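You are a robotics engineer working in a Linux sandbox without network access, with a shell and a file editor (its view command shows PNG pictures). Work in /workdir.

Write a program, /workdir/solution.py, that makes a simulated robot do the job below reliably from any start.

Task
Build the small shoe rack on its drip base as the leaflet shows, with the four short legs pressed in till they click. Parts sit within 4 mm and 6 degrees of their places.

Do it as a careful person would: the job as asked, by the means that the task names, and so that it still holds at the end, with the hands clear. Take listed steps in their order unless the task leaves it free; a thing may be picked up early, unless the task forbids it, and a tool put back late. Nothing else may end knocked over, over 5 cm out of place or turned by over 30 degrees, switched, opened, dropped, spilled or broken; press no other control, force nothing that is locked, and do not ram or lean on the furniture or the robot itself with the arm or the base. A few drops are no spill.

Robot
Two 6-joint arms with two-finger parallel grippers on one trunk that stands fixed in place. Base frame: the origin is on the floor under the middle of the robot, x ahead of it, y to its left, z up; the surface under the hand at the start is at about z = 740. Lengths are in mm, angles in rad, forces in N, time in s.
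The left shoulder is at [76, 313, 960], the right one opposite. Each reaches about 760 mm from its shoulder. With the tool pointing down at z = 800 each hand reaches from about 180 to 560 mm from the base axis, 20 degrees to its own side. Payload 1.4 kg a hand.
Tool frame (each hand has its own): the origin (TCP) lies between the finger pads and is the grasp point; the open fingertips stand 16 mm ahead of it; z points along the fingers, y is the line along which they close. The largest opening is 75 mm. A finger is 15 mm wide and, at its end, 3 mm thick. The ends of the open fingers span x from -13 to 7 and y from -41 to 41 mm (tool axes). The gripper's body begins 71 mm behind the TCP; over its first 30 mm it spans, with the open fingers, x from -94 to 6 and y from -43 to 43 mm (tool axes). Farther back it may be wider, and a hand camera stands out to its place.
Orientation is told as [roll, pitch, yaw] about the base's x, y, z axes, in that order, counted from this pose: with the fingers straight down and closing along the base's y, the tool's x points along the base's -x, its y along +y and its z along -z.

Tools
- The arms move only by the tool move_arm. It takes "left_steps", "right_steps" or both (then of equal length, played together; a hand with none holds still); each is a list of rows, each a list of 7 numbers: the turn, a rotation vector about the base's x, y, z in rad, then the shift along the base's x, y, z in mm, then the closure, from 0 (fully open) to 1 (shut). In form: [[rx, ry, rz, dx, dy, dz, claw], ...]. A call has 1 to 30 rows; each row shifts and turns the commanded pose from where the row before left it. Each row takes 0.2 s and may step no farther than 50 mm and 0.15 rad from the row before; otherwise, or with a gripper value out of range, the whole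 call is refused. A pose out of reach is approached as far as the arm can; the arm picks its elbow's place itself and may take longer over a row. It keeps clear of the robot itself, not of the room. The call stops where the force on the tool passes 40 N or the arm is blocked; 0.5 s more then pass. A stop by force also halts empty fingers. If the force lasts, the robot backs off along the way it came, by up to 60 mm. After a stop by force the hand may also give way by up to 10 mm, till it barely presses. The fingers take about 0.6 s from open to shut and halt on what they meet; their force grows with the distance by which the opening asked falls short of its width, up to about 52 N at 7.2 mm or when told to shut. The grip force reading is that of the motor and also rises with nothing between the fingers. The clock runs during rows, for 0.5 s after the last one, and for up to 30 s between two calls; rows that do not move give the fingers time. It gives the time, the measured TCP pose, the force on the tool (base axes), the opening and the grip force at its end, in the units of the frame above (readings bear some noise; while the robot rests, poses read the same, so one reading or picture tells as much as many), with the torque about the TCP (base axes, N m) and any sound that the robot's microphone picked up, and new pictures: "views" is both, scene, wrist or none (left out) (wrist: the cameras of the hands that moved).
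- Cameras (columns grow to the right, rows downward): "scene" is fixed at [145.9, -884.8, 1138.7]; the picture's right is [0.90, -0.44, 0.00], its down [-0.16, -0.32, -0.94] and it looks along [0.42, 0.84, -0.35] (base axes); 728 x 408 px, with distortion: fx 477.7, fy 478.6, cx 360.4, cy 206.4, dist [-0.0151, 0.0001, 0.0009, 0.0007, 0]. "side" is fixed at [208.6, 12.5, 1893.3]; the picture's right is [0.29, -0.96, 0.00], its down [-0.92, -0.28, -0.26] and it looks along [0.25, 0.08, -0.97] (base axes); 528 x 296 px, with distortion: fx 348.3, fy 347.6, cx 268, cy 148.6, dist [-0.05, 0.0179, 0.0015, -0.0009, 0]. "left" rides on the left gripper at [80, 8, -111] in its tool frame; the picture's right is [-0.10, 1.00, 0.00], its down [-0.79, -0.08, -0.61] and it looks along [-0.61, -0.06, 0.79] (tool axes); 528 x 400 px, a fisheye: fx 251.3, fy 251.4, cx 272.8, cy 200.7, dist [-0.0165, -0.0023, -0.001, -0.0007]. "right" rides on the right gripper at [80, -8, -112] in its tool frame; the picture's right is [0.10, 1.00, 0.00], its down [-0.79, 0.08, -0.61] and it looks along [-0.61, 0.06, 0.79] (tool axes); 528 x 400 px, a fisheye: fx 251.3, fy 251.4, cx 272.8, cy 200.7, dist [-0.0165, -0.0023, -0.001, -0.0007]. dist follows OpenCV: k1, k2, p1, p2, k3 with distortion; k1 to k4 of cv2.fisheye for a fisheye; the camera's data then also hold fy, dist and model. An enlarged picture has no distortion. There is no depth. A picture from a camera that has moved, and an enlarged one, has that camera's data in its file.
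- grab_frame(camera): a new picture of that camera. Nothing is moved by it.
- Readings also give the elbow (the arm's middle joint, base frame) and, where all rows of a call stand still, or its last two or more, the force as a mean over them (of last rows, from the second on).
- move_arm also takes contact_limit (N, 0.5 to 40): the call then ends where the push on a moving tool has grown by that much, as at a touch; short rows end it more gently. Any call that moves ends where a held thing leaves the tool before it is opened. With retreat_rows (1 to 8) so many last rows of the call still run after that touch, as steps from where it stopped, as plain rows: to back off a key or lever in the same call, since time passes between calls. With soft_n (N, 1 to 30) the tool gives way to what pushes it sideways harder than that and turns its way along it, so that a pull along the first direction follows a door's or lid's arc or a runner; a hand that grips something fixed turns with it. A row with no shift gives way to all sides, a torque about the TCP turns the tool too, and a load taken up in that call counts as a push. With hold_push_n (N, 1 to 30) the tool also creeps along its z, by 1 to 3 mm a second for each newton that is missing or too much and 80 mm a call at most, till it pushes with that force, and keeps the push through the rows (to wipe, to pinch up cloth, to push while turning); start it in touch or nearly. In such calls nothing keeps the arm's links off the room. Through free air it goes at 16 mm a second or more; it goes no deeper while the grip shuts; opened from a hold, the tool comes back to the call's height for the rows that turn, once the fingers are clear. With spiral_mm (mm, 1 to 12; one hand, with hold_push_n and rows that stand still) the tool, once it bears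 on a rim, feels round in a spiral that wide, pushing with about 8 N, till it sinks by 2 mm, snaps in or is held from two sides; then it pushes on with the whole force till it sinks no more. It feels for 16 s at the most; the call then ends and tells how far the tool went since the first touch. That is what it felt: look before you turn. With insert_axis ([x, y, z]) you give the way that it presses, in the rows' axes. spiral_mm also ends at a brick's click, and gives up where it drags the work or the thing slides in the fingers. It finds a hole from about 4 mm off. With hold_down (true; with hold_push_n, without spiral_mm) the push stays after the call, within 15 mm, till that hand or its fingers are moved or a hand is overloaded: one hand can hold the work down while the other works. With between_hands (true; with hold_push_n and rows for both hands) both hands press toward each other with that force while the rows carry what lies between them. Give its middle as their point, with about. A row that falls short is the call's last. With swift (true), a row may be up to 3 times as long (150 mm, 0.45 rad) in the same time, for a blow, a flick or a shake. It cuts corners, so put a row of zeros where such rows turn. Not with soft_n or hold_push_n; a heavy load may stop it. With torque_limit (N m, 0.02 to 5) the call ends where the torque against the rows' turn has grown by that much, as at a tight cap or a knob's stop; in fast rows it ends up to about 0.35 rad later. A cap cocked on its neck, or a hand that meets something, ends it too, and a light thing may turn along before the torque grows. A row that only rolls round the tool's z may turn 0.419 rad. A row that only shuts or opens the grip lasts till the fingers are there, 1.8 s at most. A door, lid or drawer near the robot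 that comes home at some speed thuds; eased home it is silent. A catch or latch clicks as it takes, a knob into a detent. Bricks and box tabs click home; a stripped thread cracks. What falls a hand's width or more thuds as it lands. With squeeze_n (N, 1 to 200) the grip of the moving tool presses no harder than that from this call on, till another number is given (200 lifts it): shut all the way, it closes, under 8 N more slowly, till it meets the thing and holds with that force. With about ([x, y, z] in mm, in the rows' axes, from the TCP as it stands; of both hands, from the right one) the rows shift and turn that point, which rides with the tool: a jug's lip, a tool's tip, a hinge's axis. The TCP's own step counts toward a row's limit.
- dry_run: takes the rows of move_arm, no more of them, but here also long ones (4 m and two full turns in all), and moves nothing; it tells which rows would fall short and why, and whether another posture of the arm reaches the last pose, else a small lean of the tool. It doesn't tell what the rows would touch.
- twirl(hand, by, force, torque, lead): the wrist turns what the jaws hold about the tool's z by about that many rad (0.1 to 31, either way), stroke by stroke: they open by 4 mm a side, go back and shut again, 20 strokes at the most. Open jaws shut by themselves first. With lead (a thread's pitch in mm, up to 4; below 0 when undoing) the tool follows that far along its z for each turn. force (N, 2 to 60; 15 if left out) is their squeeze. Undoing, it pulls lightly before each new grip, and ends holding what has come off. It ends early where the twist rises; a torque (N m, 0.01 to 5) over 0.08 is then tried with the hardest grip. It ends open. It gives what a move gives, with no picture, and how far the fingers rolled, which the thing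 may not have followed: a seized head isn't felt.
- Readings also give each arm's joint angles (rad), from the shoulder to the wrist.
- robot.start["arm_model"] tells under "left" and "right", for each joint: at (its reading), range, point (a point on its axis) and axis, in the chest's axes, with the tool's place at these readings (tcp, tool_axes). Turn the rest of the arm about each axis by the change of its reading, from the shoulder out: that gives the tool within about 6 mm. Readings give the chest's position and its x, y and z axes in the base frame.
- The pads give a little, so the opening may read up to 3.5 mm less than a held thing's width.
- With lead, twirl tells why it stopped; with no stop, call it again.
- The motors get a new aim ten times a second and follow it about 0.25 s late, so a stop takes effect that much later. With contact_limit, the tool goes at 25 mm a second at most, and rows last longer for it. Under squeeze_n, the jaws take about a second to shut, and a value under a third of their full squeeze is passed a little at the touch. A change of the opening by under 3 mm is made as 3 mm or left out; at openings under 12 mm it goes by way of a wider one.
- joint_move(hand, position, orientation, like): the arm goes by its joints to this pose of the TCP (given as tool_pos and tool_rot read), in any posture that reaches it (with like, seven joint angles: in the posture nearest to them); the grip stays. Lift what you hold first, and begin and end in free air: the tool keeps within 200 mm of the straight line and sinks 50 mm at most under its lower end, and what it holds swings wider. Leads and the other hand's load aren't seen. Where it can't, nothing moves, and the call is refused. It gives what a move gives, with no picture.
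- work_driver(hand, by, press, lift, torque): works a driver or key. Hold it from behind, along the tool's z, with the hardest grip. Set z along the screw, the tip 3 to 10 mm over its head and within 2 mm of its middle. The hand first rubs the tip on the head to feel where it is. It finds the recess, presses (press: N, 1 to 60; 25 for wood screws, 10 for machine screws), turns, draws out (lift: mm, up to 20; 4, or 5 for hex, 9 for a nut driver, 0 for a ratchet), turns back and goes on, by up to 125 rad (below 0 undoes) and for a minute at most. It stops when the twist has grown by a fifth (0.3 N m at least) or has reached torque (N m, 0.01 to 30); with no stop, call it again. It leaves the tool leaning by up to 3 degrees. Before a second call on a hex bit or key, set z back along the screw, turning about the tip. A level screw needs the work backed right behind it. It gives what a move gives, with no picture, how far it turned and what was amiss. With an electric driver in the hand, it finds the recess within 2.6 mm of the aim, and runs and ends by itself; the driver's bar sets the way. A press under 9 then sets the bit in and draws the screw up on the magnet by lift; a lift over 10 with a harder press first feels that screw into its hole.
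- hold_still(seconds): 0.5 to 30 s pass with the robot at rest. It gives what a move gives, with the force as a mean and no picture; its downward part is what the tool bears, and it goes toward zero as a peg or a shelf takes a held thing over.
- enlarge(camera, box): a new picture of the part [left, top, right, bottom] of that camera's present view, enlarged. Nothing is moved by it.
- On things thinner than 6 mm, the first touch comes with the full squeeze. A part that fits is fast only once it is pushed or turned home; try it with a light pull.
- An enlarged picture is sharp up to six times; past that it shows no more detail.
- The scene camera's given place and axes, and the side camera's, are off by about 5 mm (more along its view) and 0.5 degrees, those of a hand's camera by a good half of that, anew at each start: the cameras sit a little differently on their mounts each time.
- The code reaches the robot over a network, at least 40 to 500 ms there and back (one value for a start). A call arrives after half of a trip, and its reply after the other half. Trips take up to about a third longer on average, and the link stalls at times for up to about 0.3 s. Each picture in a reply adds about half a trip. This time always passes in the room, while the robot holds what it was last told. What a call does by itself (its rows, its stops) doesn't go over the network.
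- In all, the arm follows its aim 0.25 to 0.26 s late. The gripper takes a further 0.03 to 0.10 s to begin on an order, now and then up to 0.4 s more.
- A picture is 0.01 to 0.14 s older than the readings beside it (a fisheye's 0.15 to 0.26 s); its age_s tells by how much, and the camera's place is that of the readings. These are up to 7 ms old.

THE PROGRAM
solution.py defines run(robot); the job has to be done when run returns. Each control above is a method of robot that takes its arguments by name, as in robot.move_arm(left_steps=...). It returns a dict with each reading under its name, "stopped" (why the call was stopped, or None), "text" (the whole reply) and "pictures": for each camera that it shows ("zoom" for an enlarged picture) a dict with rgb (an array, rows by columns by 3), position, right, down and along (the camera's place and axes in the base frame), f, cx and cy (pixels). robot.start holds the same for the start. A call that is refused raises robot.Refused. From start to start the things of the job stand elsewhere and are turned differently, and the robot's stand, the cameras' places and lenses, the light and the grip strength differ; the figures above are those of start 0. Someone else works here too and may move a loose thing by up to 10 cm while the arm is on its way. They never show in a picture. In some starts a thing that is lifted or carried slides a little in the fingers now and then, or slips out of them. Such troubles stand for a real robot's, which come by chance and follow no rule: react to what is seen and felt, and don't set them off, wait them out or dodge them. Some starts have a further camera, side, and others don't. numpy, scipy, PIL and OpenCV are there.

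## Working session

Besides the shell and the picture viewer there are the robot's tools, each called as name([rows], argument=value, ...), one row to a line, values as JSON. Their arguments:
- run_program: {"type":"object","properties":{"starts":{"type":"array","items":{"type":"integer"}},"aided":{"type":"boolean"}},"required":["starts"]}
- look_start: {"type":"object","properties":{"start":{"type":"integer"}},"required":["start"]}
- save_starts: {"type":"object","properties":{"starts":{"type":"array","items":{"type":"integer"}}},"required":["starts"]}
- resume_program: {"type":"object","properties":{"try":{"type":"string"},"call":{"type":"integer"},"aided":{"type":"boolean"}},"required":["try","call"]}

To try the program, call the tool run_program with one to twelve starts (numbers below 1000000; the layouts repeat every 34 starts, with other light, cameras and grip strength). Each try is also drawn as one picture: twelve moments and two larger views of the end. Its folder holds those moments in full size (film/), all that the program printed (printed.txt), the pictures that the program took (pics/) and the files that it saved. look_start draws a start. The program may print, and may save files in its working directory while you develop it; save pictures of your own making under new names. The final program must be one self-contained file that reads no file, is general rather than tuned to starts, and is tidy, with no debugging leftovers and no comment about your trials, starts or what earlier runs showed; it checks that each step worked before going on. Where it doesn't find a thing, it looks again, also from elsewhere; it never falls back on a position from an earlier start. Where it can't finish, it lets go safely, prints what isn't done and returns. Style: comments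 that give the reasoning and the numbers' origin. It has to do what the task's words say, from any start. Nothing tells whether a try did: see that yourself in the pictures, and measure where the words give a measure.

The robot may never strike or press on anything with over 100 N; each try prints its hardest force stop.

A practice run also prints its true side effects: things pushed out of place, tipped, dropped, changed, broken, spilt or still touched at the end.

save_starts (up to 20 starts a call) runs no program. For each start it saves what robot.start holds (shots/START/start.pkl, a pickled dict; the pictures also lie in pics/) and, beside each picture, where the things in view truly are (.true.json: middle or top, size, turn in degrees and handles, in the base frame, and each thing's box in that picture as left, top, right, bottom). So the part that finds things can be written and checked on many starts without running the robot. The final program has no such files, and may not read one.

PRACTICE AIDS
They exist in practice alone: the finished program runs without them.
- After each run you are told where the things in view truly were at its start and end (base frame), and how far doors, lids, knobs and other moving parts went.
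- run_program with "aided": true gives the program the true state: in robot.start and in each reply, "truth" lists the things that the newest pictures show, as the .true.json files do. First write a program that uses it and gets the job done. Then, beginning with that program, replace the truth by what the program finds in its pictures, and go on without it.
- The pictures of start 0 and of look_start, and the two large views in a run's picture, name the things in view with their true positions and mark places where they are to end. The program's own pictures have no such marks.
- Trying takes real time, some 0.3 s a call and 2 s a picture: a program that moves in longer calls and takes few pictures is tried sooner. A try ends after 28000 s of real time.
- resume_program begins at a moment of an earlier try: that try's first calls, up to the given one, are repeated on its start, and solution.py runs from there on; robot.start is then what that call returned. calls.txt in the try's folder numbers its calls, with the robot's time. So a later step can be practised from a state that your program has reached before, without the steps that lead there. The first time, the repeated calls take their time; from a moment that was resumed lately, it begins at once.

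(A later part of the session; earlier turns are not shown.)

```bash
cd /workdir && wc -l src/* dev/* && cat src/a_geom.py src/b_shapes.py
```

```text
    175 src/a_geom.py
    275 src/b_shapes.py
    351 src/c_vision.py
    213 src/d_arm.py
    217 src/e_plan.py
    325 src/f_scene.py
    270 src/g_job.py
      0 dev/__pycache__
     13 dev/dbg.py
     90 dev/eng.py
     85 dev/hooks.py
     95 dev/kin.py
     17 dev/lay.py
     29 dev/paper.py
      8 dev/rec.py
     96 dev/shp.py
     11 dev/stub_job.py
     23 dev/t1.py
     12 dev/t10.py
     11 dev/t11.py
     15 dev/t12.py
     21 dev/t13.py
      3 dev/t14.py
      6 dev/t15.py
     14 dev/t16.py
     21 dev/t17.py
     15 dev/t18.py
     17 dev/t19.py
     41 dev/t2.py
     17 dev/t3.py
     30 dev/t4.py
     37 dev/t5.py
     37 dev/t6.py
     23 dev/t7.py
     22 dev/t8.py
      5 dev/t9.py
     24 dev/wrap.py
   2664 totalwc: dev/__pycache__: Is a directory
```

```bash
cd /workdir && cat src/c_vision.py
```

```text
# ------------------------------------------------------------------------------------------------
# Seeing: the shapes' edges are fitted to the pictures' edges.
# ------------------------------------------------------------------------------------------------
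class Body:
    """A thing with a pose in its parent's axes (in the robot's, with no parent).

    Fits move `rel`, held toward `home` by the standard deviations in `sigma`.
    """

    def __init__(self, kind, shape=None, parent=None, rel=None, sigma=None):
        self.kind, self.shape = kind, shape
        self.put(parent, np.eye(4) if rel is None else rel, np.zeros(6) if sigma is None else sigma)

    def put(self, parent, rel, sigma):
        self.parent, self.rel, self.home, self.sigma = parent, rel.copy(), rel.copy(), sigma

    @property
    def pose(self):
        return self.rel if self.parent is None else self.parent.pose @ self.rel

    def chain(self):
        return [self] + ([] if self.parent is None else self.parent.chain())


def hidden(eye, points, bodies):
    result = np.zeros(len(points), bool)
    for body in bodies:
        back = inv(body.pose)
        result[~result] = body.shape.hides(apply(back, eye), apply(back, points[~result]))
    return result


class View:
    """One picture, the body that stands for its camera, and the bodies that may hide things from it."""
    NOISE = 1.2   # grey levels per pixel: weaker slopes are grain
    CLEAR = 4.0   # a slope of this size counts as half a sure edge

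    def __init__(self, picture, eye, screens=list):
        self.lens, self.eye, self.screens = picture, eye, screens
        self.image = cv2.GaussianBlur(picture["rgb"].astype(np.float32), (0, 0), 0.7)
        self.model = picture.get("model")
        self.focal = np.array([picture["f"], picture.get("fy", picture["f"])])
        self.middle = np.array([picture["cx"], picture["cy"]])
        self.size = np.array(self.image.shape[1::-1])
        self.maps = {}

    def pixels(self, c):
        """Pixel places of points given in the camera's axes."""
        if self.model == "fisheye":
            off = np.hypot(c[..., 0], c[..., 1]) + 1e-9
            angle = np.arctan2(off, c[..., 2])
            flat = c[..., :2] * (angle * np.polyval(np.r_[self.lens["dist"][::-1], 1], angle**2) / off)[..., None]
        else:
            flat = c[..., :2] / np.maximum(c[..., 2:], 1e-3)
        return flat * self.focal + self.middle

    def rays(self, pixels):
        flat = (pixels - self.middle) / self.focal
        if self.model != "fisheye":
            return unit(np.c_[flat, np.ones(len(flat))])
        angle = bent = norm(flat) + 1e-9
        for _ in range(5):
            angle = bent / np.polyval(np.r_[self.lens["dist"][::-1], 1], angle**2)
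        return np.c_[flat * (np.sin(angle) / bent)[:, None], np.cos(angle)]

    def shows(self, c, pixels, border=3):
        inside = ((pixels > border) & (pixels < self.size - 1 - border)).all(-1) & (c[..., 2] > 10)
        if self.model == "fisheye":  # outside about 1.03 focal lengths the picture is black
            inside &= norm((pixels - self.middle) / self.focal) < 1.02
        return inside

    def sees(self, points, but=()):
        """Which of these points the picture shows. The bodies in `but` count as clear."""
        eye = self.eye.pose
        c = apply(inv(eye), points)
        seen = self.shows(c, self.pixels(c))
        seen[seen] = ~hidden(eye[:3, 3], points[seen], [b for b in self.screens() if b not in but])
        return seen

    def edges_across(self, pixels, normals, reach):
        """Offsets (px) and sureness of the clearest edges along each normal."""
        steps = np.arange(-reach - 2, reach + 3)[None, :, None]
        line = pixels[:, None] + steps * normals[:, None]
        along = (normals[:, ::-1] * [-1, 1])[:, None]
        colour = np.mean([cv2.remap(self.image, (line + k * along).astype(np.float32), None, cv2.INTER_LINEAR,
                                    borderMode=cv2.BORDER_REPLICATE) for k in (-2, -1, 0, 1, 2)], 0)
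        slope = norm(colour[:, 2:] - colour[:, :-2]) / 2
        a, b, c = slope[:, :-2], slope[:, 1:-1], slope[:, 2:]
        peak = np.where((b >= a) & (b > c), np.maximum(b - self.NOISE, 0), 0)
        offset = np.arange(-reach, reach + 1) + 0.5 * (a - c) / np.minimum(a - 2 * b + c, -1e-6)
        best = np.argsort(-peak, 1)[:, :3 + reach // 6]
        peak = np.take_along_axis(peak, best, 1)
        return np.take_along_axis(offset, best, 1) * (peak > 0), peak / (peak + self.CLEAR)

    def edge_score(self, pixels, normals, blur):
        """How much of an edge across these normals lies within about `blur` px of these places."""
        if blur not in self.maps:
            gx, gy = (cv2.Sobel(self.image, -1, *d, scale=1 / 8) for d in ((1, 0), (0, 1)))
            xx, xy, yy = (gx * gx).sum(2), (gx * gy).sum(2), (gy * gy).sum(2)
            way, slope = 0.5 * np.arctan2(2 * xy, xx - yy), np.maximum(np.sqrt(xx + yy) - self.NOISE, 0)
            sure = slope / (slope + 2 * self.CLEAR)
            disc = cv2.getStructuringElement(cv2.MORPH_ELLIPSE, (2 * (blur // 2) + 1,) * 2)
            self.maps[blur] = np.array([cv2.GaussianBlur(cv2.dilate(
                sure * np.maximum(np.cos(2 * (way - k * np.pi / 8)), 0) ** 4, disc), (0, 0), blur / 2)
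                for k in range(8)], np.float32)
        way = np.round(np.arctan2(normals[..., 1], normals[..., 0]) * 8 / np.pi).astype(int) % 8
        at = np.clip(pixels + 0.5, 0, self.size - 1).astype(int)
        return self.maps[blur][way, at[..., 1], at[..., 0]]


class Samples:
    """The edge samples of some bodies that a view should show, with all hidden ones left out."""

    def __init__(self, view, bodies):
        self.view, self.bodies = view, bodies
        eye, parts = view.eye.pose, []
        for body in bodies:
            T = body.pose
            place = body.shape.outline(apply(inv(T), eye[:3, 3]))
            parts.append(np.c_[apply(T, place), body.shape.edges[:, 3:6] @ T[:3, :3].T, place,
                               body.shape.edges[:, 7:], np.full(len(place), len(parts))])
        rows = np.concatenate(parts)
        rows = rows[view.sees(rows[:, :3])]
        c = apply(inv(eye), rows[:, :3])
        self.local, self.owner, self.pixels = rows[:, 6:9], rows[:, 11].astype(int), view.pixels(c)
        along = (view.pixels(c + 0.05 * rows[:, 3:6] @ eye[:3, :3]) - self.pixels) / 0.05
        self.normals = unit(along)[:, ::-1] * [-1, 1]
        # Samples closer together than 5 px see the same piece of edge and share its weight.
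        self.weight = rows[:, 10] * np.minimum(norm(along) * rows[:, 9] / 5, 1)

    def motion(self, free):
        """Pixel places now, and their change with the twists of the free bodies (n x 2 x 6 each)."""
        world = np.zeros((len(self.local), 3))
        for k, body in enumerate(self.bodies):
            world[self.owner == k] = apply(body.pose, self.local[self.owner == k])
        eye = self.view.eye.pose
        c = apply(inv(eye), world)
        pixels = self.view.pixels(c)
        by_shift = np.stack([self.view.pixels(c + 0.01 * row) - pixels for row in eye[:3, :3]], 2) / 0.01
        blocks = []
        for body in free:
            T = body.pose
            rides = np.array([body in b.chain() for b in self.bodies], float)[self.owner]
            sign = (rides - (body in self.view.eye.chain()))[:, None, None]
            by_turn = np.cross((world - T[:3, 3])[:, None], by_shift)
            blocks.append(sign * np.concatenate([by_shift @ T[:3, :3], by_turn @ T[:3, :3]], 2) * body.sigma)
        return pixels, np.concatenate(blocks, 2)


def strain(free):
    """How far the bodies lie from their homes, in standard deviations."""
    return np.concatenate([untwist(inv(b.home) @ b.rel) / np.where(b.sigma > 0, b.sigma, np.inf) for b in free])


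def nudge(free, step):
    for body, part in zip(free, step.reshape(-1, 6)):
        body.rel = body.rel @ twist(part * body.sigma)


def refine(sets, free, reach, widths):
    """Gauss-Newton steps that draw each sample to the edges near it, with a shrinking catch width (px).

    Returns the information matrix of the free twists, in units of their standard deviations.
    """
    found = []
    for s in sets:
        pixels = s.motion(free)[0]
        found.append((pixels, *s.view.edges_across(pixels, s.normals, reach)))
    for width in widths:
        H, g = np.eye(6 * len(free)), -strain(free)
        for s, (start, offset, sure) in zip(sets, found):
            pixels, J = s.motion(free)
            J = (J * s.normals[:, :, None]).sum(1)
            miss = offset - ((pixels - start) * s.normals).sum(1)[:, None]
            pull = sure * np.exp(-0.5 * (miss / width) ** 2)
            total = pull.sum(1) + 0.05
            weight = s.weight * pull.max(1) / max(width, 1.0) ** 2
            H += J.T @ (J * weight[:, None])
            g += J.T @ (weight * (pull * miss).sum(1) / total)
        nudge(free, np.linalg.solve(H, g))
    return H


def agreement(sets, within=1.0):
    """For each body: the weight of its samples that lie on an edge, and the weight of all of them."""
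    result = {}
    for s in sets:
        offset, sure = s.view.edges_across(s.motion(s.bodies[:1])[0], s.normals, 2)
        hit = (np.minimum(3 * sure, 1) * np.exp(-0.5 * (offset / within) ** 2)).max(1) * s.weight
        for k, body in enumerate(s.bodies):
            result[body] = result.get(body, 0) + np.array([hit[s.owner == k].sum(), s.weight[s.owner == k].sum()])
    return result


def search(samples, free, tries=3, blur=3, limit=3.0):
    """Starting points for a fit: the best places on a grid over the three ways in which the free
    bodies, within `limit` standard deviations, move the samples the most."""
    pixels, J = samples.motion(free)
    keep = np.argsort(-samples.weight * np.random.default_rng(0).random(len(pixels)))[:350]
    pixels, J, normals, weight = pixels[keep], J[keep], samples.normals[keep], samples.weight[keep]
    across = (J * normals[:, :, None]).sum(1) * np.sqrt(weight / weight.sum())[:, None]
    size, ways = np.linalg.svd(across, full_matrices=False)[1:]
    counts = np.minimum(np.ceil(limit * size[:3] / (0.6 * blur)), [20, 16, 6]).astype(int)
    grid = np.array(list(itertools.product(*(np.linspace(-limit, limit, 2 * n + 1) * (n > 0) for n in counts))))
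    grid = grid[norm(grid) <= limit * 1.1]
    moves = (J @ ways[:3].T).astype(np.float32)
    score = np.concatenate([
        samples.view.edge_score(pixels + np.einsum("nij,gj->gni", moves, part), normals, blur) @ weight
        for part in np.array_split(grid, 1 + len(grid) // 1000)])
    score *= np.exp(-0.015 * (grid**2).sum(1))
    starts = []
    for _ in range(min(tries, len(grid))):
        best = grid[score.argmax()]
        starts.append(best @ ways[:3])
        score[norm((grid - best) * size[:3]) < 1.5 * blur] = -1
    return starts


def scatter(sets, free, count=100, catch=5.0):
    """Parallel edges can hold a fit in a wrong place. This starts many fits at once, on a linear model,
    from places about `catch` px around the present one, and gives the step to the best of them."""
    rng, parts = np.random.default_rng(0), []
    for s in sets:
        pixels, J = s.motion(free)
        keep = np.argsort(-s.weight * rng.random(len(pixels)))[:400]
        offset, sure = s.view.edges_across(pixels[keep], s.normals[keep], 22)
        parts.append(((J * s.normals[:, :, None]).sum(1)[keep], offset, np.minimum(3 * sure, 1), s.weight[keep]))
    J, offset, sure, weight = (np.concatenate(part).astype(np.float32) for part in zip(*parts))
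    now, one = strain(free), np.eye(6 * len(free))
    room = np.linalg.inv(one / 1.5**2 + J.T @ (J * weight[:, None]) / weight.sum() / catch**2)
    steps = rng.normal(size=(count, len(one))) @ np.linalg.cholesky(room).T * np.linspace(0, 1, count)[:, None] ** 0.3
    for width in (3.0, 2.2, 1.6, 1.2, 1.0, 1.0, None):
        miss = offset - (steps @ J.T).astype(np.float32)[..., None]
        pull = sure * np.exp(-0.5 * (miss / (width or 1.0)) ** 2)
        hold = weight * pull.max(2)
        if width is None:
            return steps[np.argmax(hold.sum(1) - ((now + steps) ** 2).sum(1))]
        g = (hold * (pull * miss).sum(2) / (pull.sum(2) + 0.05)) @ J / width**2 - now - steps
        steps = steps + np.linalg.solve(one + (J.T * hold[:, None]) @ J / width**2, g[..., None])[..., 0]


def samples(views, bodies):
    return [s for s in (Samples(view, bodies) for view in views if bodies) if len(s.weight) > 5]


def merit(sets, free):
    return sum(hit for hit, _ in agreement(sets).values()) - (strain(free) ** 2).sum()


def locate(views, bodies, free, tries=3, blur=3, rounds=2):
    """Moves the free bodies so that the edges of `bodies` fit the views. Returns the information matrix."""
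    seen = samples(views, bodies)
    if seen and tries:
        begin, results = [b.rel for b in free], []
        for start in [np.zeros(6 * len(free))] + search(max(seen, key=lambda s: s.weight.sum()), free, tries, blur):
            nudge(free, start)
            refine(seen, free, 2 * blur + 1, (blur, 0.8 * blur, 0.6 * blur, 0.4 * blur, 1.0))
            results.append((merit(seen, free), [b.rel for b in free]))
            for body, rel in zip(free, begin):
                body.rel = rel
        for body, rel in zip(free, max(results, key=lambda r: r[0])[1]):
            body.rel = rel
        seen = samples(views, bodies)
    for _ in range(rounds if seen else 0):
        nudge(free, scatter(seen, free))
        refine(seen, free, 4, (1.5, 1.2))
    return refine(samples(views, bodies), free, 3, (1.2, 1.0, 0.8, 0.8))


# ------------------------------------------------------------------------------------------------
# Finding: a thing that stands anywhere on the table is first sought by its colour.
# ------------------------------------------------------------------------------------------------
STUFF = {"base": 0, "bar": 1, "handle": 1, "leg": 2, "post": 2, "rod": 2}  # blue, black, steel
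CELL = 4.0  # mm between the places that are tried


def stuff_maps(view, but=()):
    """For each stuff, whether each pixel looks like it (+1) or not (-1); 0 where a known thing shows.

    Light and colour cast vary, so colours are taken as log ratios to the table's wood, the warmest stuff
    there. On that scale the base is 0.35 darker, black parts 1.1; grey is 0.5 cooler and the base 0.6.
    """
    eye, (width, height) = view.eye.pose, view.size
    rays = view.rays(np.mgrid[1:height:3, 1:width:3][::-1].reshape(2, -1).T) @ eye[:3, :3].T
    floor = eye[:3, 3] + rays * (eye[2, 3] - TABLE - 1) / np.maximum(-rays[:, 2:], 0.05)
    free = view.sees(floor, but) & (rays[:, 2] < -0.05)
    colour = np.log(view.image + 6)
    bright, cool = colour.mean(2), colour[..., 2] - colour[..., 0]
    table = np.c_[bright[1::3, 1::3].ravel(), cool[1::3, 1::3].ravel()][free & (norm(floor[:, :2] - [560, 0]) < 480)]
    if len(table) < 100:
        return np.zeros((3, height, width), np.float32)
    wood = np.median(table[table[:, 1] < np.median(table[:, 1])], 0)
    black, grey = np.clip((wood[0] - bright - 0.4) / 0.4, 0, 1), np.clip((cool - wood[1] - 0.12) / 0.25, 0, 1)
    maps = np.array([grey * (1 - black / 2) * np.clip((wood[0] - bright + 0.2) / 0.2, 0, 1), black, grey * (1 - black)])
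    free = cv2.resize(free.reshape(len(range(1, height, 3)), -1).astype(np.float32), (width, height))
    return ((2 * maps - 1) * free).astype(np.float32)


def marks(bodies):
    """Points inside the bodies and just beside them, on a few levels: x, y, z, stuff, weight."""
    rng, rows = np.random.default_rng(0), []
    for stuff in {STUFF[b.kind] for b in bodies}:
        group = [b for b in bodies if STUFF[b.kind] == stuff]
        corners = np.concatenate([apply(b.pose, list(itertools.product(*zip(b.shape.low, b.shape.high)))) for b in group])
        points = rng.uniform(corners.min(0) - [18, 18, 0], corners.max(0) + [18, 18, 0], (12000, 3))

        def gaps():
            return np.min([b.shape.distance(apply(inv(b.pose), points)) for b in group], 0)

        points[:, 2] = rng.choice(np.percentile(points[gaps() < -2, 2], [20, 50, 80]), len(points))
        gap = gaps()
        for part, sign in ((points[gap < -2], 1), (points[(gap > 8) & (gap < 18)], -1)):
            chosen, apart = [], np.full(len(part), np.inf)
            for _ in range(40 + 10 * len(group)):  # evenly spread, so that the ends get their share
                chosen.append(part[apart.argmax()])
                apart = np.minimum(apart, norm(part - chosen[-1]))
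            rows.append(np.c_[chosen, np.tile([stuff, sign / len(chosen)], (len(chosen), 1))])
    rows = np.concatenate(rows)
    rows[:, 4] /= abs(rows[:, 4]).sum()
    return rows


def scan(views, family, region, count):
    """The best shifts (within the region: least and most x, y) and turns for a thing that stands at the
    origin, with what stands in it. Returns (score, pose) pairs; a score of 1 means that every mark fits."""
    points = marks([b for b in family if b.kind in STUFF])
    size = norm(points[:, :2]).max()
    pad, (n, m) = int(size / CELL) + 2, (np.ptp(region, axis=0) / CELL).astype(int)
    x, y = np.mgrid[-pad:n + pad, -pad:m + pad] * CELL + np.reshape(region[0], (2, 1, 1))
    maps, planes = [stuff_maps(view, family) for view in views], {}
    for z, stuff in {tuple(p) for p in points[:, 2:4]}:
        votes = []
        for view, stuffs in zip(views, maps):
            c = apply(inv(view.eye.pose), np.stack([x, y, 0 * x + z], -1))
            votes.append(cv2.remap(stuffs[int(stuff)], view.pixels(c).astype(np.float32), None, cv2.INTER_LINEAR))
        planes[z, stuff] = np.sum(votes, 0) / np.maximum(np.sum(np.array(votes) != 0, 0, np.float32), 1)
    peaks = []
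    for yaw in np.linspace(0, 2 * np.pi, 2 * int(np.pi * size / (1.6 * CELL)), endpoint=False):
        score = np.zeros((n, m), np.float32)
        for (i, j), p in zip(np.round(points[:, :3] @ rot_z(yaw)[:2].T / CELL).astype(int) + pad, points):
            cv2.scaleAdd(planes[p[2], p[3]][i:i + n, j:j + m], p[4], score, score)
        for i, j in np.argwhere((score > 0.3) & (score == cv2.dilate(score, np.ones((9, 9))))):
            peaks.append((score[i, j], x[i + pad, j + pad], y[i + pad, j + pad], yaw))
    peaks, best = np.array(sorted(peaks, reverse=True)).reshape(-1, 4), []
    while len(peaks) and len(best) < count:
        score, px, py, yaw = peaks[0]
        best.append((score, pose(rot_z(yaw), [px, py, 0])))
        turned = abs(wrap(peaks[:, 3] - yaw, 2 * np.pi if family[0].kind == "holder" else np.pi))
        peaks = peaks[(norm(peaks[:, 1:3] - [px, py]) > 22) | (turned > 25 * DEG)]
    return best
```

```bash
cd /workdir && cat src/a_geom.py src/b_shapes.py
```

```text
import itertools
import cv2
import numpy as np
from scipy.sparse.csgraph import dijkstra
from scipy.spatial.distance import cdist
from scipy.spatial.transform import Rotation

# ------------------------------------------------------------------------------------------------
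# Poses: 4 x 4 matrices, in mm and rad. A twist is a small change: [shift, turn] in a thing's axes.
# ------------------------------------------------------------------------------------------------
DEG = np.pi / 180
EX, EY, EZ = np.eye(3)
DOWN = np.diag([-1.0, 1.0, -1.0])  # the tool's axes with the fingers straight down
TABLE = 740.0                      # height of the table top, from the robot's description


def rot_x(a):
    return np.array([[1, 0, 0], [0, np.cos(a), -np.sin(a)], [0, np.sin(a), np.cos(a)]])


def rot_y(a):
    return np.array([[np.cos(a), 0, np.sin(a)], [0, 1, 0], [-np.sin(a), 0, np.cos(a)]])


def rot_z(a):
    return np.array([[np.cos(a), -np.sin(a), 0], [np.sin(a), np.cos(a), 0], [0, 0, 1]])


def turn(vector):
    return Rotation.from_rotvec(np.array(vector, float)).as_matrix()


def turn_vector(R):
    return Rotation.from_matrix(R).as_rotvec()


def pose(R=None, p=None):
    T = np.eye(4)
    if R is not None:
        T[:3, :3] = R
    if p is not None:
        T[:3, 3] = p
    return T


def shift(x, y, z):
    return pose(p=[x, y, z])


def on_table(x, y, yaw):
    return pose(rot_z(yaw), [x, y, TABLE])


def inv(T):
    return pose(T[:3, :3].T, -T[:3, :3].T @ T[:3, 3])


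def apply(T, points):
    return np.asarray(points, float) @ T[:3, :3].T + T[:3, 3]


def twist(v):
    return pose(turn(v[3:]), v[:3])


def untwist(T):
    return np.r_[T[:3, 3], turn_vector(T[:3, :3])]


def moved(T, v):
    """Poses shifted by v[:3] and turned by v[3:] about their own origins, both in the robot's axes."""
    T = T.copy()
    T[..., :3, :3] = turn(v[..., 3:]) @ T[..., :3, :3]
    T[..., :3, 3] += v[..., :3]
    return T


def way(A, B):
    """The v for which moved(A, v) is B."""
    return np.r_[B[:3, 3] - A[:3, 3], turn_vector(B[:3, :3] @ A[:3, :3].T)]


def raised(T, height):
    return shift(0, 0, height) @ T


def norm(v):
    return np.linalg.norm(v, axis=-1)


def unit(v):
    v = np.asarray(v, float)
    return v / (norm(v)[..., None] + 1e-12)


def yaw_of(T):
    return np.arctan2(T[1, 0], T[0, 0])


def wrap(a, period=2 * np.pi):
    return (a + period / 2) % period - period / 2


def spread(x, y, z, rx, ry, rz):
    """Standard deviations of a twist, given in mm and degrees. A zero holds that part fixed."""
    return np.array([x, y, z, rx * DEG, ry * DEG, rz * DEG])


def aim(yaw, tilt, roll=0.0):
    """Tool axes: the fingers lean by tilt toward the heading yaw, and by roll across it."""
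    return rot_z(yaw) @ rot_y(-tilt) @ rot_x(roll) @ DOWN


# ------------------------------------------------------------------------------------------------
# The arm. Link lengths and ranges are those of robot.start["arm_model"]. Joint order here: yaw,
# shoulder, elbow, wrist pitch, wrist yaw, roll, with the same signs on both arms.
# ------------------------------------------------------------------------------------------------
SIDE = {"left": 1, "right": -1}
UPPER_ARM, FOREARM, FOREARM_RISE = 264.0, np.hypot(245, 60), np.arctan2(60, 245)
JOINT_AXES = 2, 1, 1, 1, 0, 2
JOINT_LOW = np.array([-2.58, -1.536, FOREARM_RISE + 0.25, -1.536, -1.536, -2.059])  # elbow kept bent
JOINT_HIGH = np.array([2.58, 2.059, 3.054, 1.536, 1.536, 2.059])


def arm_foot(side):
    return np.array([60.0, 300.0 * SIDE[side], 960.0])


def arm_frames(q, side):
    """Frames of the six joints and, last, of the tool, for one set of joint angles or a stack."""
    places = arm_foot(side), [20, 0, 0], [0, 0, UPPER_ARM], [245, 0, 60], [0, 0, -74], [0, 0, 0]
    angles, links = q - np.array([0, 0, 1, 1, 0, 0]) * np.pi / 2, []
    for k, (place, axis) in enumerate(zip(places, JOINT_AXES)):
        link, i, j = np.tile(shift(*place), angles.shape[:-1] + (1, 1)), (axis + 1) % 3, (axis + 2) % 3
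        link[..., i, i] = link[..., j, j] = np.cos(angles[..., k])
        link[..., j, i], link[..., i, j] = np.sin(angles[..., k]), -np.sin(angles[..., k])
        links.append(link)
    return list(itertools.accumulate(links + [pose(DOWN, [-44, 0, -166.3])], np.matmul))


def jacobian(frames):
    """The tool's shift and turn (rows) for one rad of each joint (columns)."""
    axes = np.stack([F[..., :3, k] for F, k in zip(frames, JOINT_AXES)], -1)
    levers = np.stack([frames[-1][..., :3, 3] - F[..., :3, 3] for F in frames[:6]], -1)
    return np.concatenate([np.cross(axes, levers, axis=-2), axes], -2)


def forward(q, side):
    return arm_frames(q, side)[-1]


def inverse(T, side):
    """Joint angles for one tool pose or a stack of them. Out of reach, the elbow comes out straight."""
    x, z = T[..., :3, 0], T[..., :3, 2]
    wrist = T[..., :3, 3] - 166.3 * z - 44 * x - arm_foot(side)
    yaw = np.arctan2(wrist[..., 1], wrist[..., 0])
    c, s = np.cos(yaw), np.sin(yaw)
    z_out, z_across = c * z[..., 0] + s * z[..., 1], c * z[..., 1] - s * z[..., 0]
    x_out, x_across = c * x[..., 0] + s * x[..., 1], c * x[..., 1] - s * x[..., 0]
    wrist_yaw = np.arcsin(np.clip(z_across, -1, 1))
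    pitch = np.arctan2(-z_out, -z[..., 2])
    cp, sp = np.cos(pitch), np.sin(pitch)
    roll = np.arctan2(-np.cos(wrist_yaw) * x_across - np.sin(wrist_yaw) * (sp * x_out + cp * x[..., 2]),
                      sp * x[..., 2] - cp * x_out)
    out, up = np.hypot(wrist[..., 0], wrist[..., 1]) - 20 + 74 * sp, wrist[..., 2] + 74 * cp
    bend = np.arccos(np.clip((out**2 + up**2 - UPPER_ARM**2 - FOREARM**2) / (2 * UPPER_ARM * FOREARM), -1, 1))
    shoulder = np.arctan2(out, up) - np.arctan2(FOREARM * np.sin(bend), UPPER_ARM + FOREARM * np.cos(bend))
    elbow = bend + FOREARM_RISE
    return np.stack([yaw, shoulder, elbow, pitch + np.pi - shoulder - elbow, wrist_yaw, roll], -1)


def read_pose(reply, side):
    roll, pitch, yaw = reply[side + "_tool_rot"]
    return pose(rot_z(yaw) @ rot_y(pitch) @ rot_x(roll) @ DOWN, reply[side + "_tool_pos"])


# ------------------------------------------------------------------------------------------------
# Shapes. Overall sizes are the parts' stated ones; the details were measured in enlarged pictures.
# ------------------------------------------------------------------------------------------------
SOCKET_X, SOCKET_Y = 155.0, 70.0   # sockets of the base, from its middle; bars and handles span 2 x 70
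BOSS_TOP = 28.0
LEG, POST, PEG_R = 60.0, 130.0, 6.0
BAR_HEIGHT, POCKET_FLOOR, POCKET_PITCH = 44.0, 24.0, 40.0
ROD, ROD_R, ROD_PITCH = 317.0, 5.0, 38.0
HOOP_TOP, HOOP_R, HOOP_BEND, HOOP_PEG = 67.0, 7.3, 20.0, 24.0
HOLDER_TOP, HOLDER_FLOOR = 22.0, 6.0
HOLDER_ROWS = {"leg": -90.0, "post": 90.0, "handle": (-35.0, 30.0)}


class Shape:
    """A thing as sample points on its edges (to fit pictures) and as solids (to hide and to hit).

    A sample holds: place, direction of the edge, radius (0 for a sharp edge; else the place lies on
    the axis of a tube and the sign picks one of its two outlines), length in mm, weight.
    """

    def __init__(self):
        self.edges, self.tubes, self.boxes = np.zeros((0, 9)), np.zeros((0, 7)), np.zeros((0, 2, 3))

    def _add(self, places, directions, radius, length, weight):
        n = len(places)
        rows = np.c_[places, np.broadcast_to(directions, (n, 3)), np.tile([radius, length, weight], (n, 1))]
        self.edges = np.r_[self.edges, rows]

    def line(self, a, b, n, weight=1.0, radius=0.0):
        a, b = np.array(a, float), np.array(b, float)
        self._add(a + np.outer((np.arange(n) + 0.5) / n, b - a), unit(b - a), radius, norm(b - a) / n, weight)

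    def ring(self, middle, radius, n, weight=1.0, axes=(EX, EY)):
        t = np.arange(n) * 2 * np.pi / n
        self._add(np.array(middle) + radius * np.c_[np.cos(t), np.sin(t)] @ axes,
                  np.c_[-np.sin(t), np.cos(t)] @ axes, 0, 2 * np.pi * radius / n, weight)

    def tube(self, a, b, radius, n, weight=1.0, short=0.0):
        """The solid ends `short` before b, so that it doesn't hide the mouth of a socket there."""
        for sign in (1, -1):
            self.line(a, b, n, weight, sign * radius)
        self.tubes = np.r_[self.tubes, [np.r_[a, b - short * unit(np.subtract(b, a)), radius]]]

    def box(self, a, b):
        self.boxes = np.r_[self.boxes, [[np.minimum(a, b), np.maximum(a, b)]]]

    def finish(self, balls=()):
        """Adds the bounds, and balls (x, y, z, radius) that stand for the thing while it is carried."""
        ends = self.tubes[:, :6].reshape(-1, 2, 3)
        pad = self.tubes[:, None, 6:] * np.sqrt(1 - unit(ends[:, 1:] - ends[:, :1]) ** 2)
        corners = np.r_[ends - pad, ends + pad, self.boxes].reshape(-1, 3)
        self.low, self.high = corners.min(0), corners.max(0)
        self.balls = np.array([np.r_[a + (b - a) * along / norm(b - a), r] for (a, b), r in zip(ends, self.tubes[:, 6])
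                               for along in np.linspace(min(r, norm(b - a) / 2), max(norm(b - a) - r, norm(b - a) / 2),
                                                        1 + int(norm(b - a) / 12))] + list(balls))
        return self

    def outline(self, eye):
        """The samples' places as seen from eye: a tube's outline depends on the line of sight."""
        place, along, radius = self.edges[:, :3], self.edges[:, 3:6], self.edges[:, 6:7]
        out = eye - place
        out -= along * (out * along).sum(1, keepdims=True)
        sine = np.minimum(abs(radius) / (norm(out)[:, None] + 1e-9), 1)
        out = unit(out)
        return place + abs(radius) * sine * out + radius * np.sqrt(1 - sine**2) * np.cross(along, out)

    def hides(self, eye, points, skin=0.3):
        """Which points lie behind the solids, shrunk by skin so that they don't hide their own edges."""
        hidden = np.zeros(len(points), bool)
        reach, rays = norm(points - eye) - 0.8, unit(points - eye) + 1e-9
        a, b = (self.low - eye) / rays, (self.high - eye) / rays
        near = np.maximum(np.minimum(a, b).max(1), 0) < np.minimum(np.maximum(a, b).min(1), reach)
        reach, rays = reach[near, None], rays[near]
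        a, b = (self.boxes[:, 0] + skin - eye) / rays[:, None], (self.boxes[:, 1] - skin - eye) / rays[:, None]
        hit = (np.maximum(np.minimum(a, b).max(2), 0) < np.minimum(np.maximum(a, b).min(2), reach)).any(1)
        axis, start = self.tubes[:, 3:6] - self.tubes[:, :3], eye - self.tubes[:, :3]
        length, axis = norm(axis), unit(axis)
        height, slope = (start * axis).sum(1), rays @ axis.T
        A, B = 1 - slope**2 + 1e-9, rays @ start.T - height * slope
        root = B * B - A * ((start**2).sum(1) - height**2 - (self.tubes[:, 6] - skin) ** 2)
        root = np.sqrt(np.maximum(root, 0))
        a, b = (skin - height) / slope, (length - skin - height) / slope
        enter, leave = np.maximum((-B - root) / A, np.minimum(a, b)), np.minimum((root - B) / A, np.maximum(a, b))
        hidden[near] = hit | (np.maximum(enter, 0) < np.minimum(leave, reach)).any(1)
        return hidden

    def distance(self, points):
        """Distance of each point from the solids; below zero inside."""
        q = np.maximum(self.boxes[:, 0] - points[:, None], points[:, None] - self.boxes[:, 1])
        to_boxes = norm(np.maximum(q, 0)) + np.minimum(q.max(2), 0)
        axis, start = self.tubes[:, 3:6] - self.tubes[:, :3], points[:, None] - self.tubes[:, :3]
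        length, height = norm(axis), (start * unit(axis)).sum(2)
        out = np.sqrt(np.maximum((start**2).sum(2) - height**2, 0)) - self.tubes[:, 6]
        over = np.maximum(-height, height - length)
        to_tubes = np.hypot(np.maximum(out, 0), np.maximum(over, 0)) + np.minimum(np.maximum(out, over), 0)
        return np.c_[to_boxes, to_tubes].min(1)


def base_shape(rim=14.0, wall=5.0, floor=8.0, inset=0.4, boss=12.0, hole=6.3, cone=7.9, sink=1.2):
    """Origin under the middle, x along the long side."""
    s, X, Y = Shape(), 180 - inset, 95 - inset
    s.box([-X, -Y, 0], [X, Y, floor])
    for k in (-1, 1):
        s.box([-X, k * Y, 0], [X, k * (Y - wall), rim - 1])
        s.box([k * X, -Y, 0], [k * (X - wall), Y, rim - 1])
        for d, z, weight in ((0, inset, 1), (0, rim, 1), (wall, rim, 0.3)):
            s.line([d - X, k * (Y - d), z], [X - d, k * (Y - d), z], 44, weight)
            s.line([k * (X - d), d - Y, z], [k * (X - d), Y - d, z], 26, weight)
        for y in (-SOCKET_Y, SOCKET_Y):
            x = k * SOCKET_X
            s.tube([x, y, floor], [x, y, BOSS_TOP], boss, 5, 0.6, short=3)
            s.ring([x, y, BOSS_TOP], boss, 20, 0.8)
            s.ring([x, y, BOSS_TOP], cone, 14, 0.3)
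            s.ring([x, y, BOSS_TOP - sink], hole, 14)
    return s.finish()


def bar_shape(tube=11.0, half=11.0, end=62.0, under=12.3, teeth=36.5, wall_top=35.0, wall=-5.7, gap=5.4,
              hole=6.6, sink=2.8, cone=9.3):
    """Origin under the middle, y along the bar; the three pockets open toward +x."""
    s, floor = Shape(), POCKET_FLOOR
    for y in (-SOCKET_Y, SOCKET_Y):
        s.tube([0, y, 0], [0, y, BAR_HEIGHT], tube, 12, short=4)
        s.ring([0, y, 0], tube, 20)
        s.ring([0, y, BAR_HEIGHT], tube, 20)
        s.ring([0, y, BAR_HEIGHT], cone, 14, 0.2)
        s.ring([0, y, BAR_HEIGHT - sink], hole, 14, 0.8)
    s.box([-half, -end, under], [half, end, floor])
    s.box([-half, -end, floor], [wall, end, wall_top])
    for x, z in ((half, under), (-half, under), (-half, wall_top)):
        s.line([x, -end, z], [x, end, z], 26)
    sides = [-end]
    for y in (-POCKET_PITCH, 0, POCKET_PITCH):
        sides += [y - gap, y + gap]
        for x, z in ((half, floor), (wall, wall_top)):
            s.line([x, y - gap, z], [x, y + gap, z], 3, 0.6)
        for k in (-gap, gap):
            s.line([half, y + k, floor], [half, y + k, teeth - 2], 3, 0.5)
            s.line([half, y + k, teeth - 2], [wall, y + k, teeth - 2], 4, 0.5)
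    sides.append(end)
    for a, b in zip(sides[::2], sides[1::2]):  # the teeth between the pockets, with 2 mm chamfers
        s.box([wall, a, floor], [half, b, teeth - 2])
        s.box([wall, a + 2, floor], [half, b - 2, teeth])
        s.line([half, a + 2, teeth], [half, b - 2, teeth], 5)
    return s.finish([[0, y, floor, 13] for y in np.linspace(-52, 52, 9)])


def peg_shape(length):
    """A leg or a post: origin at the lower end, z along it. Its ends have 1 mm chamfers."""
    s = Shape()
    s.tube([0, 0, 0.5], [0, 0, length - 0.5], PEG_R, int(length / 3))
    for z in (0.5, length - 0.5):
        s.ring([0, 0, z], PEG_R - 0.1, 16)
    return s.finish()


def rod_shape():
    """Origin in the middle, y along it."""
    s = Shape()
    s.tube([0, -ROD / 2, 0], [0, ROD / 2, 0], ROD_R, 50)
    for k in (-1, 1):
        s.ring([0, k * (ROD / 2 - 0.4), 0], ROD_R - 0.1, 18, 1.5, axes=(EX, EZ))
    return s.finish()


def handle_shape():
    """Origin midway between the lower ends of its two pegs, y along the grip."""
    s, t = Shape(), np.linspace(0, np.pi / 2, 7)
    for k in (-1, 1):
        y = k * SOCKET_Y
        s.tube([0, y, 0.5], [0, y, HOOP_PEG], PEG_R, 8)
        s.ring([0, y, 0.5], PEG_R - 0.1, 14)
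        s.ring([0, y, HOOP_PEG], HOOP_R, 10, 0.3)
        s.tube([0, y, HOOP_PEG], [0, y, HOOP_TOP - HOOP_BEND], HOOP_R, 7)
        bend = np.c_[0 * t, y - k * HOOP_BEND * (1 - np.cos(t)), HOOP_TOP - HOOP_BEND * (1 - np.sin(t))]
        for a, b in zip(bend, bend[1:]):
            s.tube(a, b, HOOP_R, 1)
    s.tube([0, HOOP_BEND - SOCKET_Y, HOOP_TOP], [0, SOCKET_Y - HOOP_BEND, HOOP_TOP], HOOP_R, 24)
    return s.finish()


def holder_shape(X=115.0, Y=95.0):
    """The wooden block with legs, handles and posts. Origin under the middle, +x toward the posts."""
    s = Shape()
    s.box([-X, -Y, 0], [X, Y, HOLDER_TOP])
    for k in (-1, 1):
        for z, weight in ((0, 0.4), (HOLDER_TOP, 0.8)):
            s.line([-X, k * Y, z], [X, k * Y, z], 30, weight)
            s.line([k * X, -Y, z], [k * X, Y, z], 26, weight)
    return s.finish()


def block_shape(*boxes):
    """Room that the hands keep out of; it has no edges to fit."""
    s = Shape()
    for low, high in boxes:
        s.box(low, high)
    return s.finish()


# One finger as cross-sections in the tool's axes: z, least x, most x, thickness from the pad outward.
FINGER = np.array([[16.5, -1.8, 5.2, 3.45], [0, -17.5, 5.5, 6.2], [-11, -24.1, 6, 7.7], [-20, -29.7, 6, 11.35],
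                   [-40, -43.4, 6, 19.7], [-55, -68, 6, 25.5], [-63, -88, 6, 28]])
# The camera in the tool's axes, as the start's pictures report it.
MOUNT = {"left": pose(turn([-0.4965, -0.5477, 1.6016]), [80.0, 7.8, -111.8]),
         "right": pose(turn([-0.5336, -0.4839, 1.4154]), [80.0, -7.8, -111.8])}


def finger_sections(z):
    return [np.interp(-z, -FINGER[:, 0], FINGER[:, k]) for k in (1, 2, 3)]


class HandShape(Shape):
    """The gripper at a given opening, in the tool's axes. Its edges are the fingers' outlines."""

    def __init__(self, opening):
        super().__init__()
        self.half = opening / 2
        for k in (-1, 1):
            z, back, front, thick = FINGER[:5].T
            outer, inner = np.c_[front, k * (self.half + thick), z], np.c_[back, k * self.half + 0 * z, z]
            for chain in (outer, inner):
                for a, b in zip(chain, chain[1:]):
                    self.line(a, b, int(norm(b - a) / 2))
            self.line(outer[0], outer[0] * [1, 0, 1] + [0, k * self.half, 0], 4, 3)

    def hides(self, eye, points, skin=1.5):
        """Rays are tried against the cross-sections, grown by skin, and against the body behind them."""
        z = np.r_[np.arange(17.5, -62, -3.5), -64, -72, -82, -94, -104]
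        back, front, thick = finger_sections(z)
        share = (z - eye[2]) / (points[:, 2:] - eye[2] + 1e-9)
        x, y = eye[0] + share * (points[:, :1] - eye[0]), abs(eye[1] + share * (points[:, 1:2] - eye[1]))
        finger = (x > back - skin) & (y > self.half - skin) & (y < self.half + thick + skin)
        body = (z < -63) & (x > -96) & (y < max(self.half + 30, 48))
        return ((finger | body) & (x < front + skin) & (share > 0) & (share < 1)).any(1)


class Balls:
    """An arm as the other arm's camera sees it."""

    def __init__(self, balls):
        self.middles, self.radii = balls[:, :3], balls[:, 3] + 2.5  # closes the gaps between the balls

    def hides(self, eye, points):
        along = unit(points - eye) @ (self.middles - eye).T
        beside = ((self.middles - eye) ** 2).sum(1) - along**2
        return ((beside < self.radii**2) & (along > 0) & (along < norm(points - eye)[:, None] + self.radii)).any(1)


def hand_balls(opening):
    """The fingers, the gripper's body, the camera on its stick and the wrist as balls: x, y, z, radius."""
    balls = []
    for z in (13.5, 8, 2, -5, -13, -22, -33, -45, -56):
        back, front, thick = finger_sections(z)
        r = max(thick / 2, 3.0)
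        for x in np.linspace(back + r, front - r, 2 if z > 0 else 3):
            balls += [[x, k * (opening + thick) / 2, z, r] for k in (-1, 1)]
    balls += [[-78, k * (opening / 2 + 14), -60, 13] for k in (-1, 1)]
    balls += [[x, y, -80, 19] for x in (-78, -44, -10) for y in (-32, 0, 32)]
    balls += [[x, 0, -122, 8] for x in (10, 30, 50, 66)] + [[87, k * 5, -120, 18] for k in (-1, 1)]
    return np.array(balls + [[-44, 0, -115, 38], [-44, 0, -166, 62]], float)


UPPER_ARM_BALLS = np.array([[0, 0, 0, 55], [0, 0, 70, 42], [0, 0, 130, 42], [0, 0, 195, 42]], float)
FOREARM_BALLS = np.array([[0, 0, 0, 52], [60, 0, 55, 42], [120, 0, 60, 40], [180, 0, 60, 40], [245, 0, 60, 50]], float)
LINKS = len(UPPER_ARM_BALLS) + len(FOREARM_BALLS)
SHAPES = {"base": base_shape(), "bar": bar_shape(), "leg": peg_shape(LEG), "post": peg_shape(POST),
          "rod": rod_shape(), "handle": handle_shape(), "holder": holder_shape(),
          # the rods' rest: two notched cross-bars on a spine, with y along the rods
          "rest": block_shape(([-116, 98, 0], [116, 122, 19]), ([-116, -122, 0], [116, -98, 19]),
                              ([-12, -110, 0], [12, 110, 8])),
          # the leaflet leans back behind the holder; this is in the holder's axes
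          "leaflet": block_shape(([160, -110, 0], [300, 200, 100]), ([190, -110, 0], [300, 200, 260]))}
WIDTH = {"base": 24.0, "bar": 22.0, "leg": 12.0, "post": 12.0, "rod": 10.0, "handle": 14.6}  # where they are gripped
```

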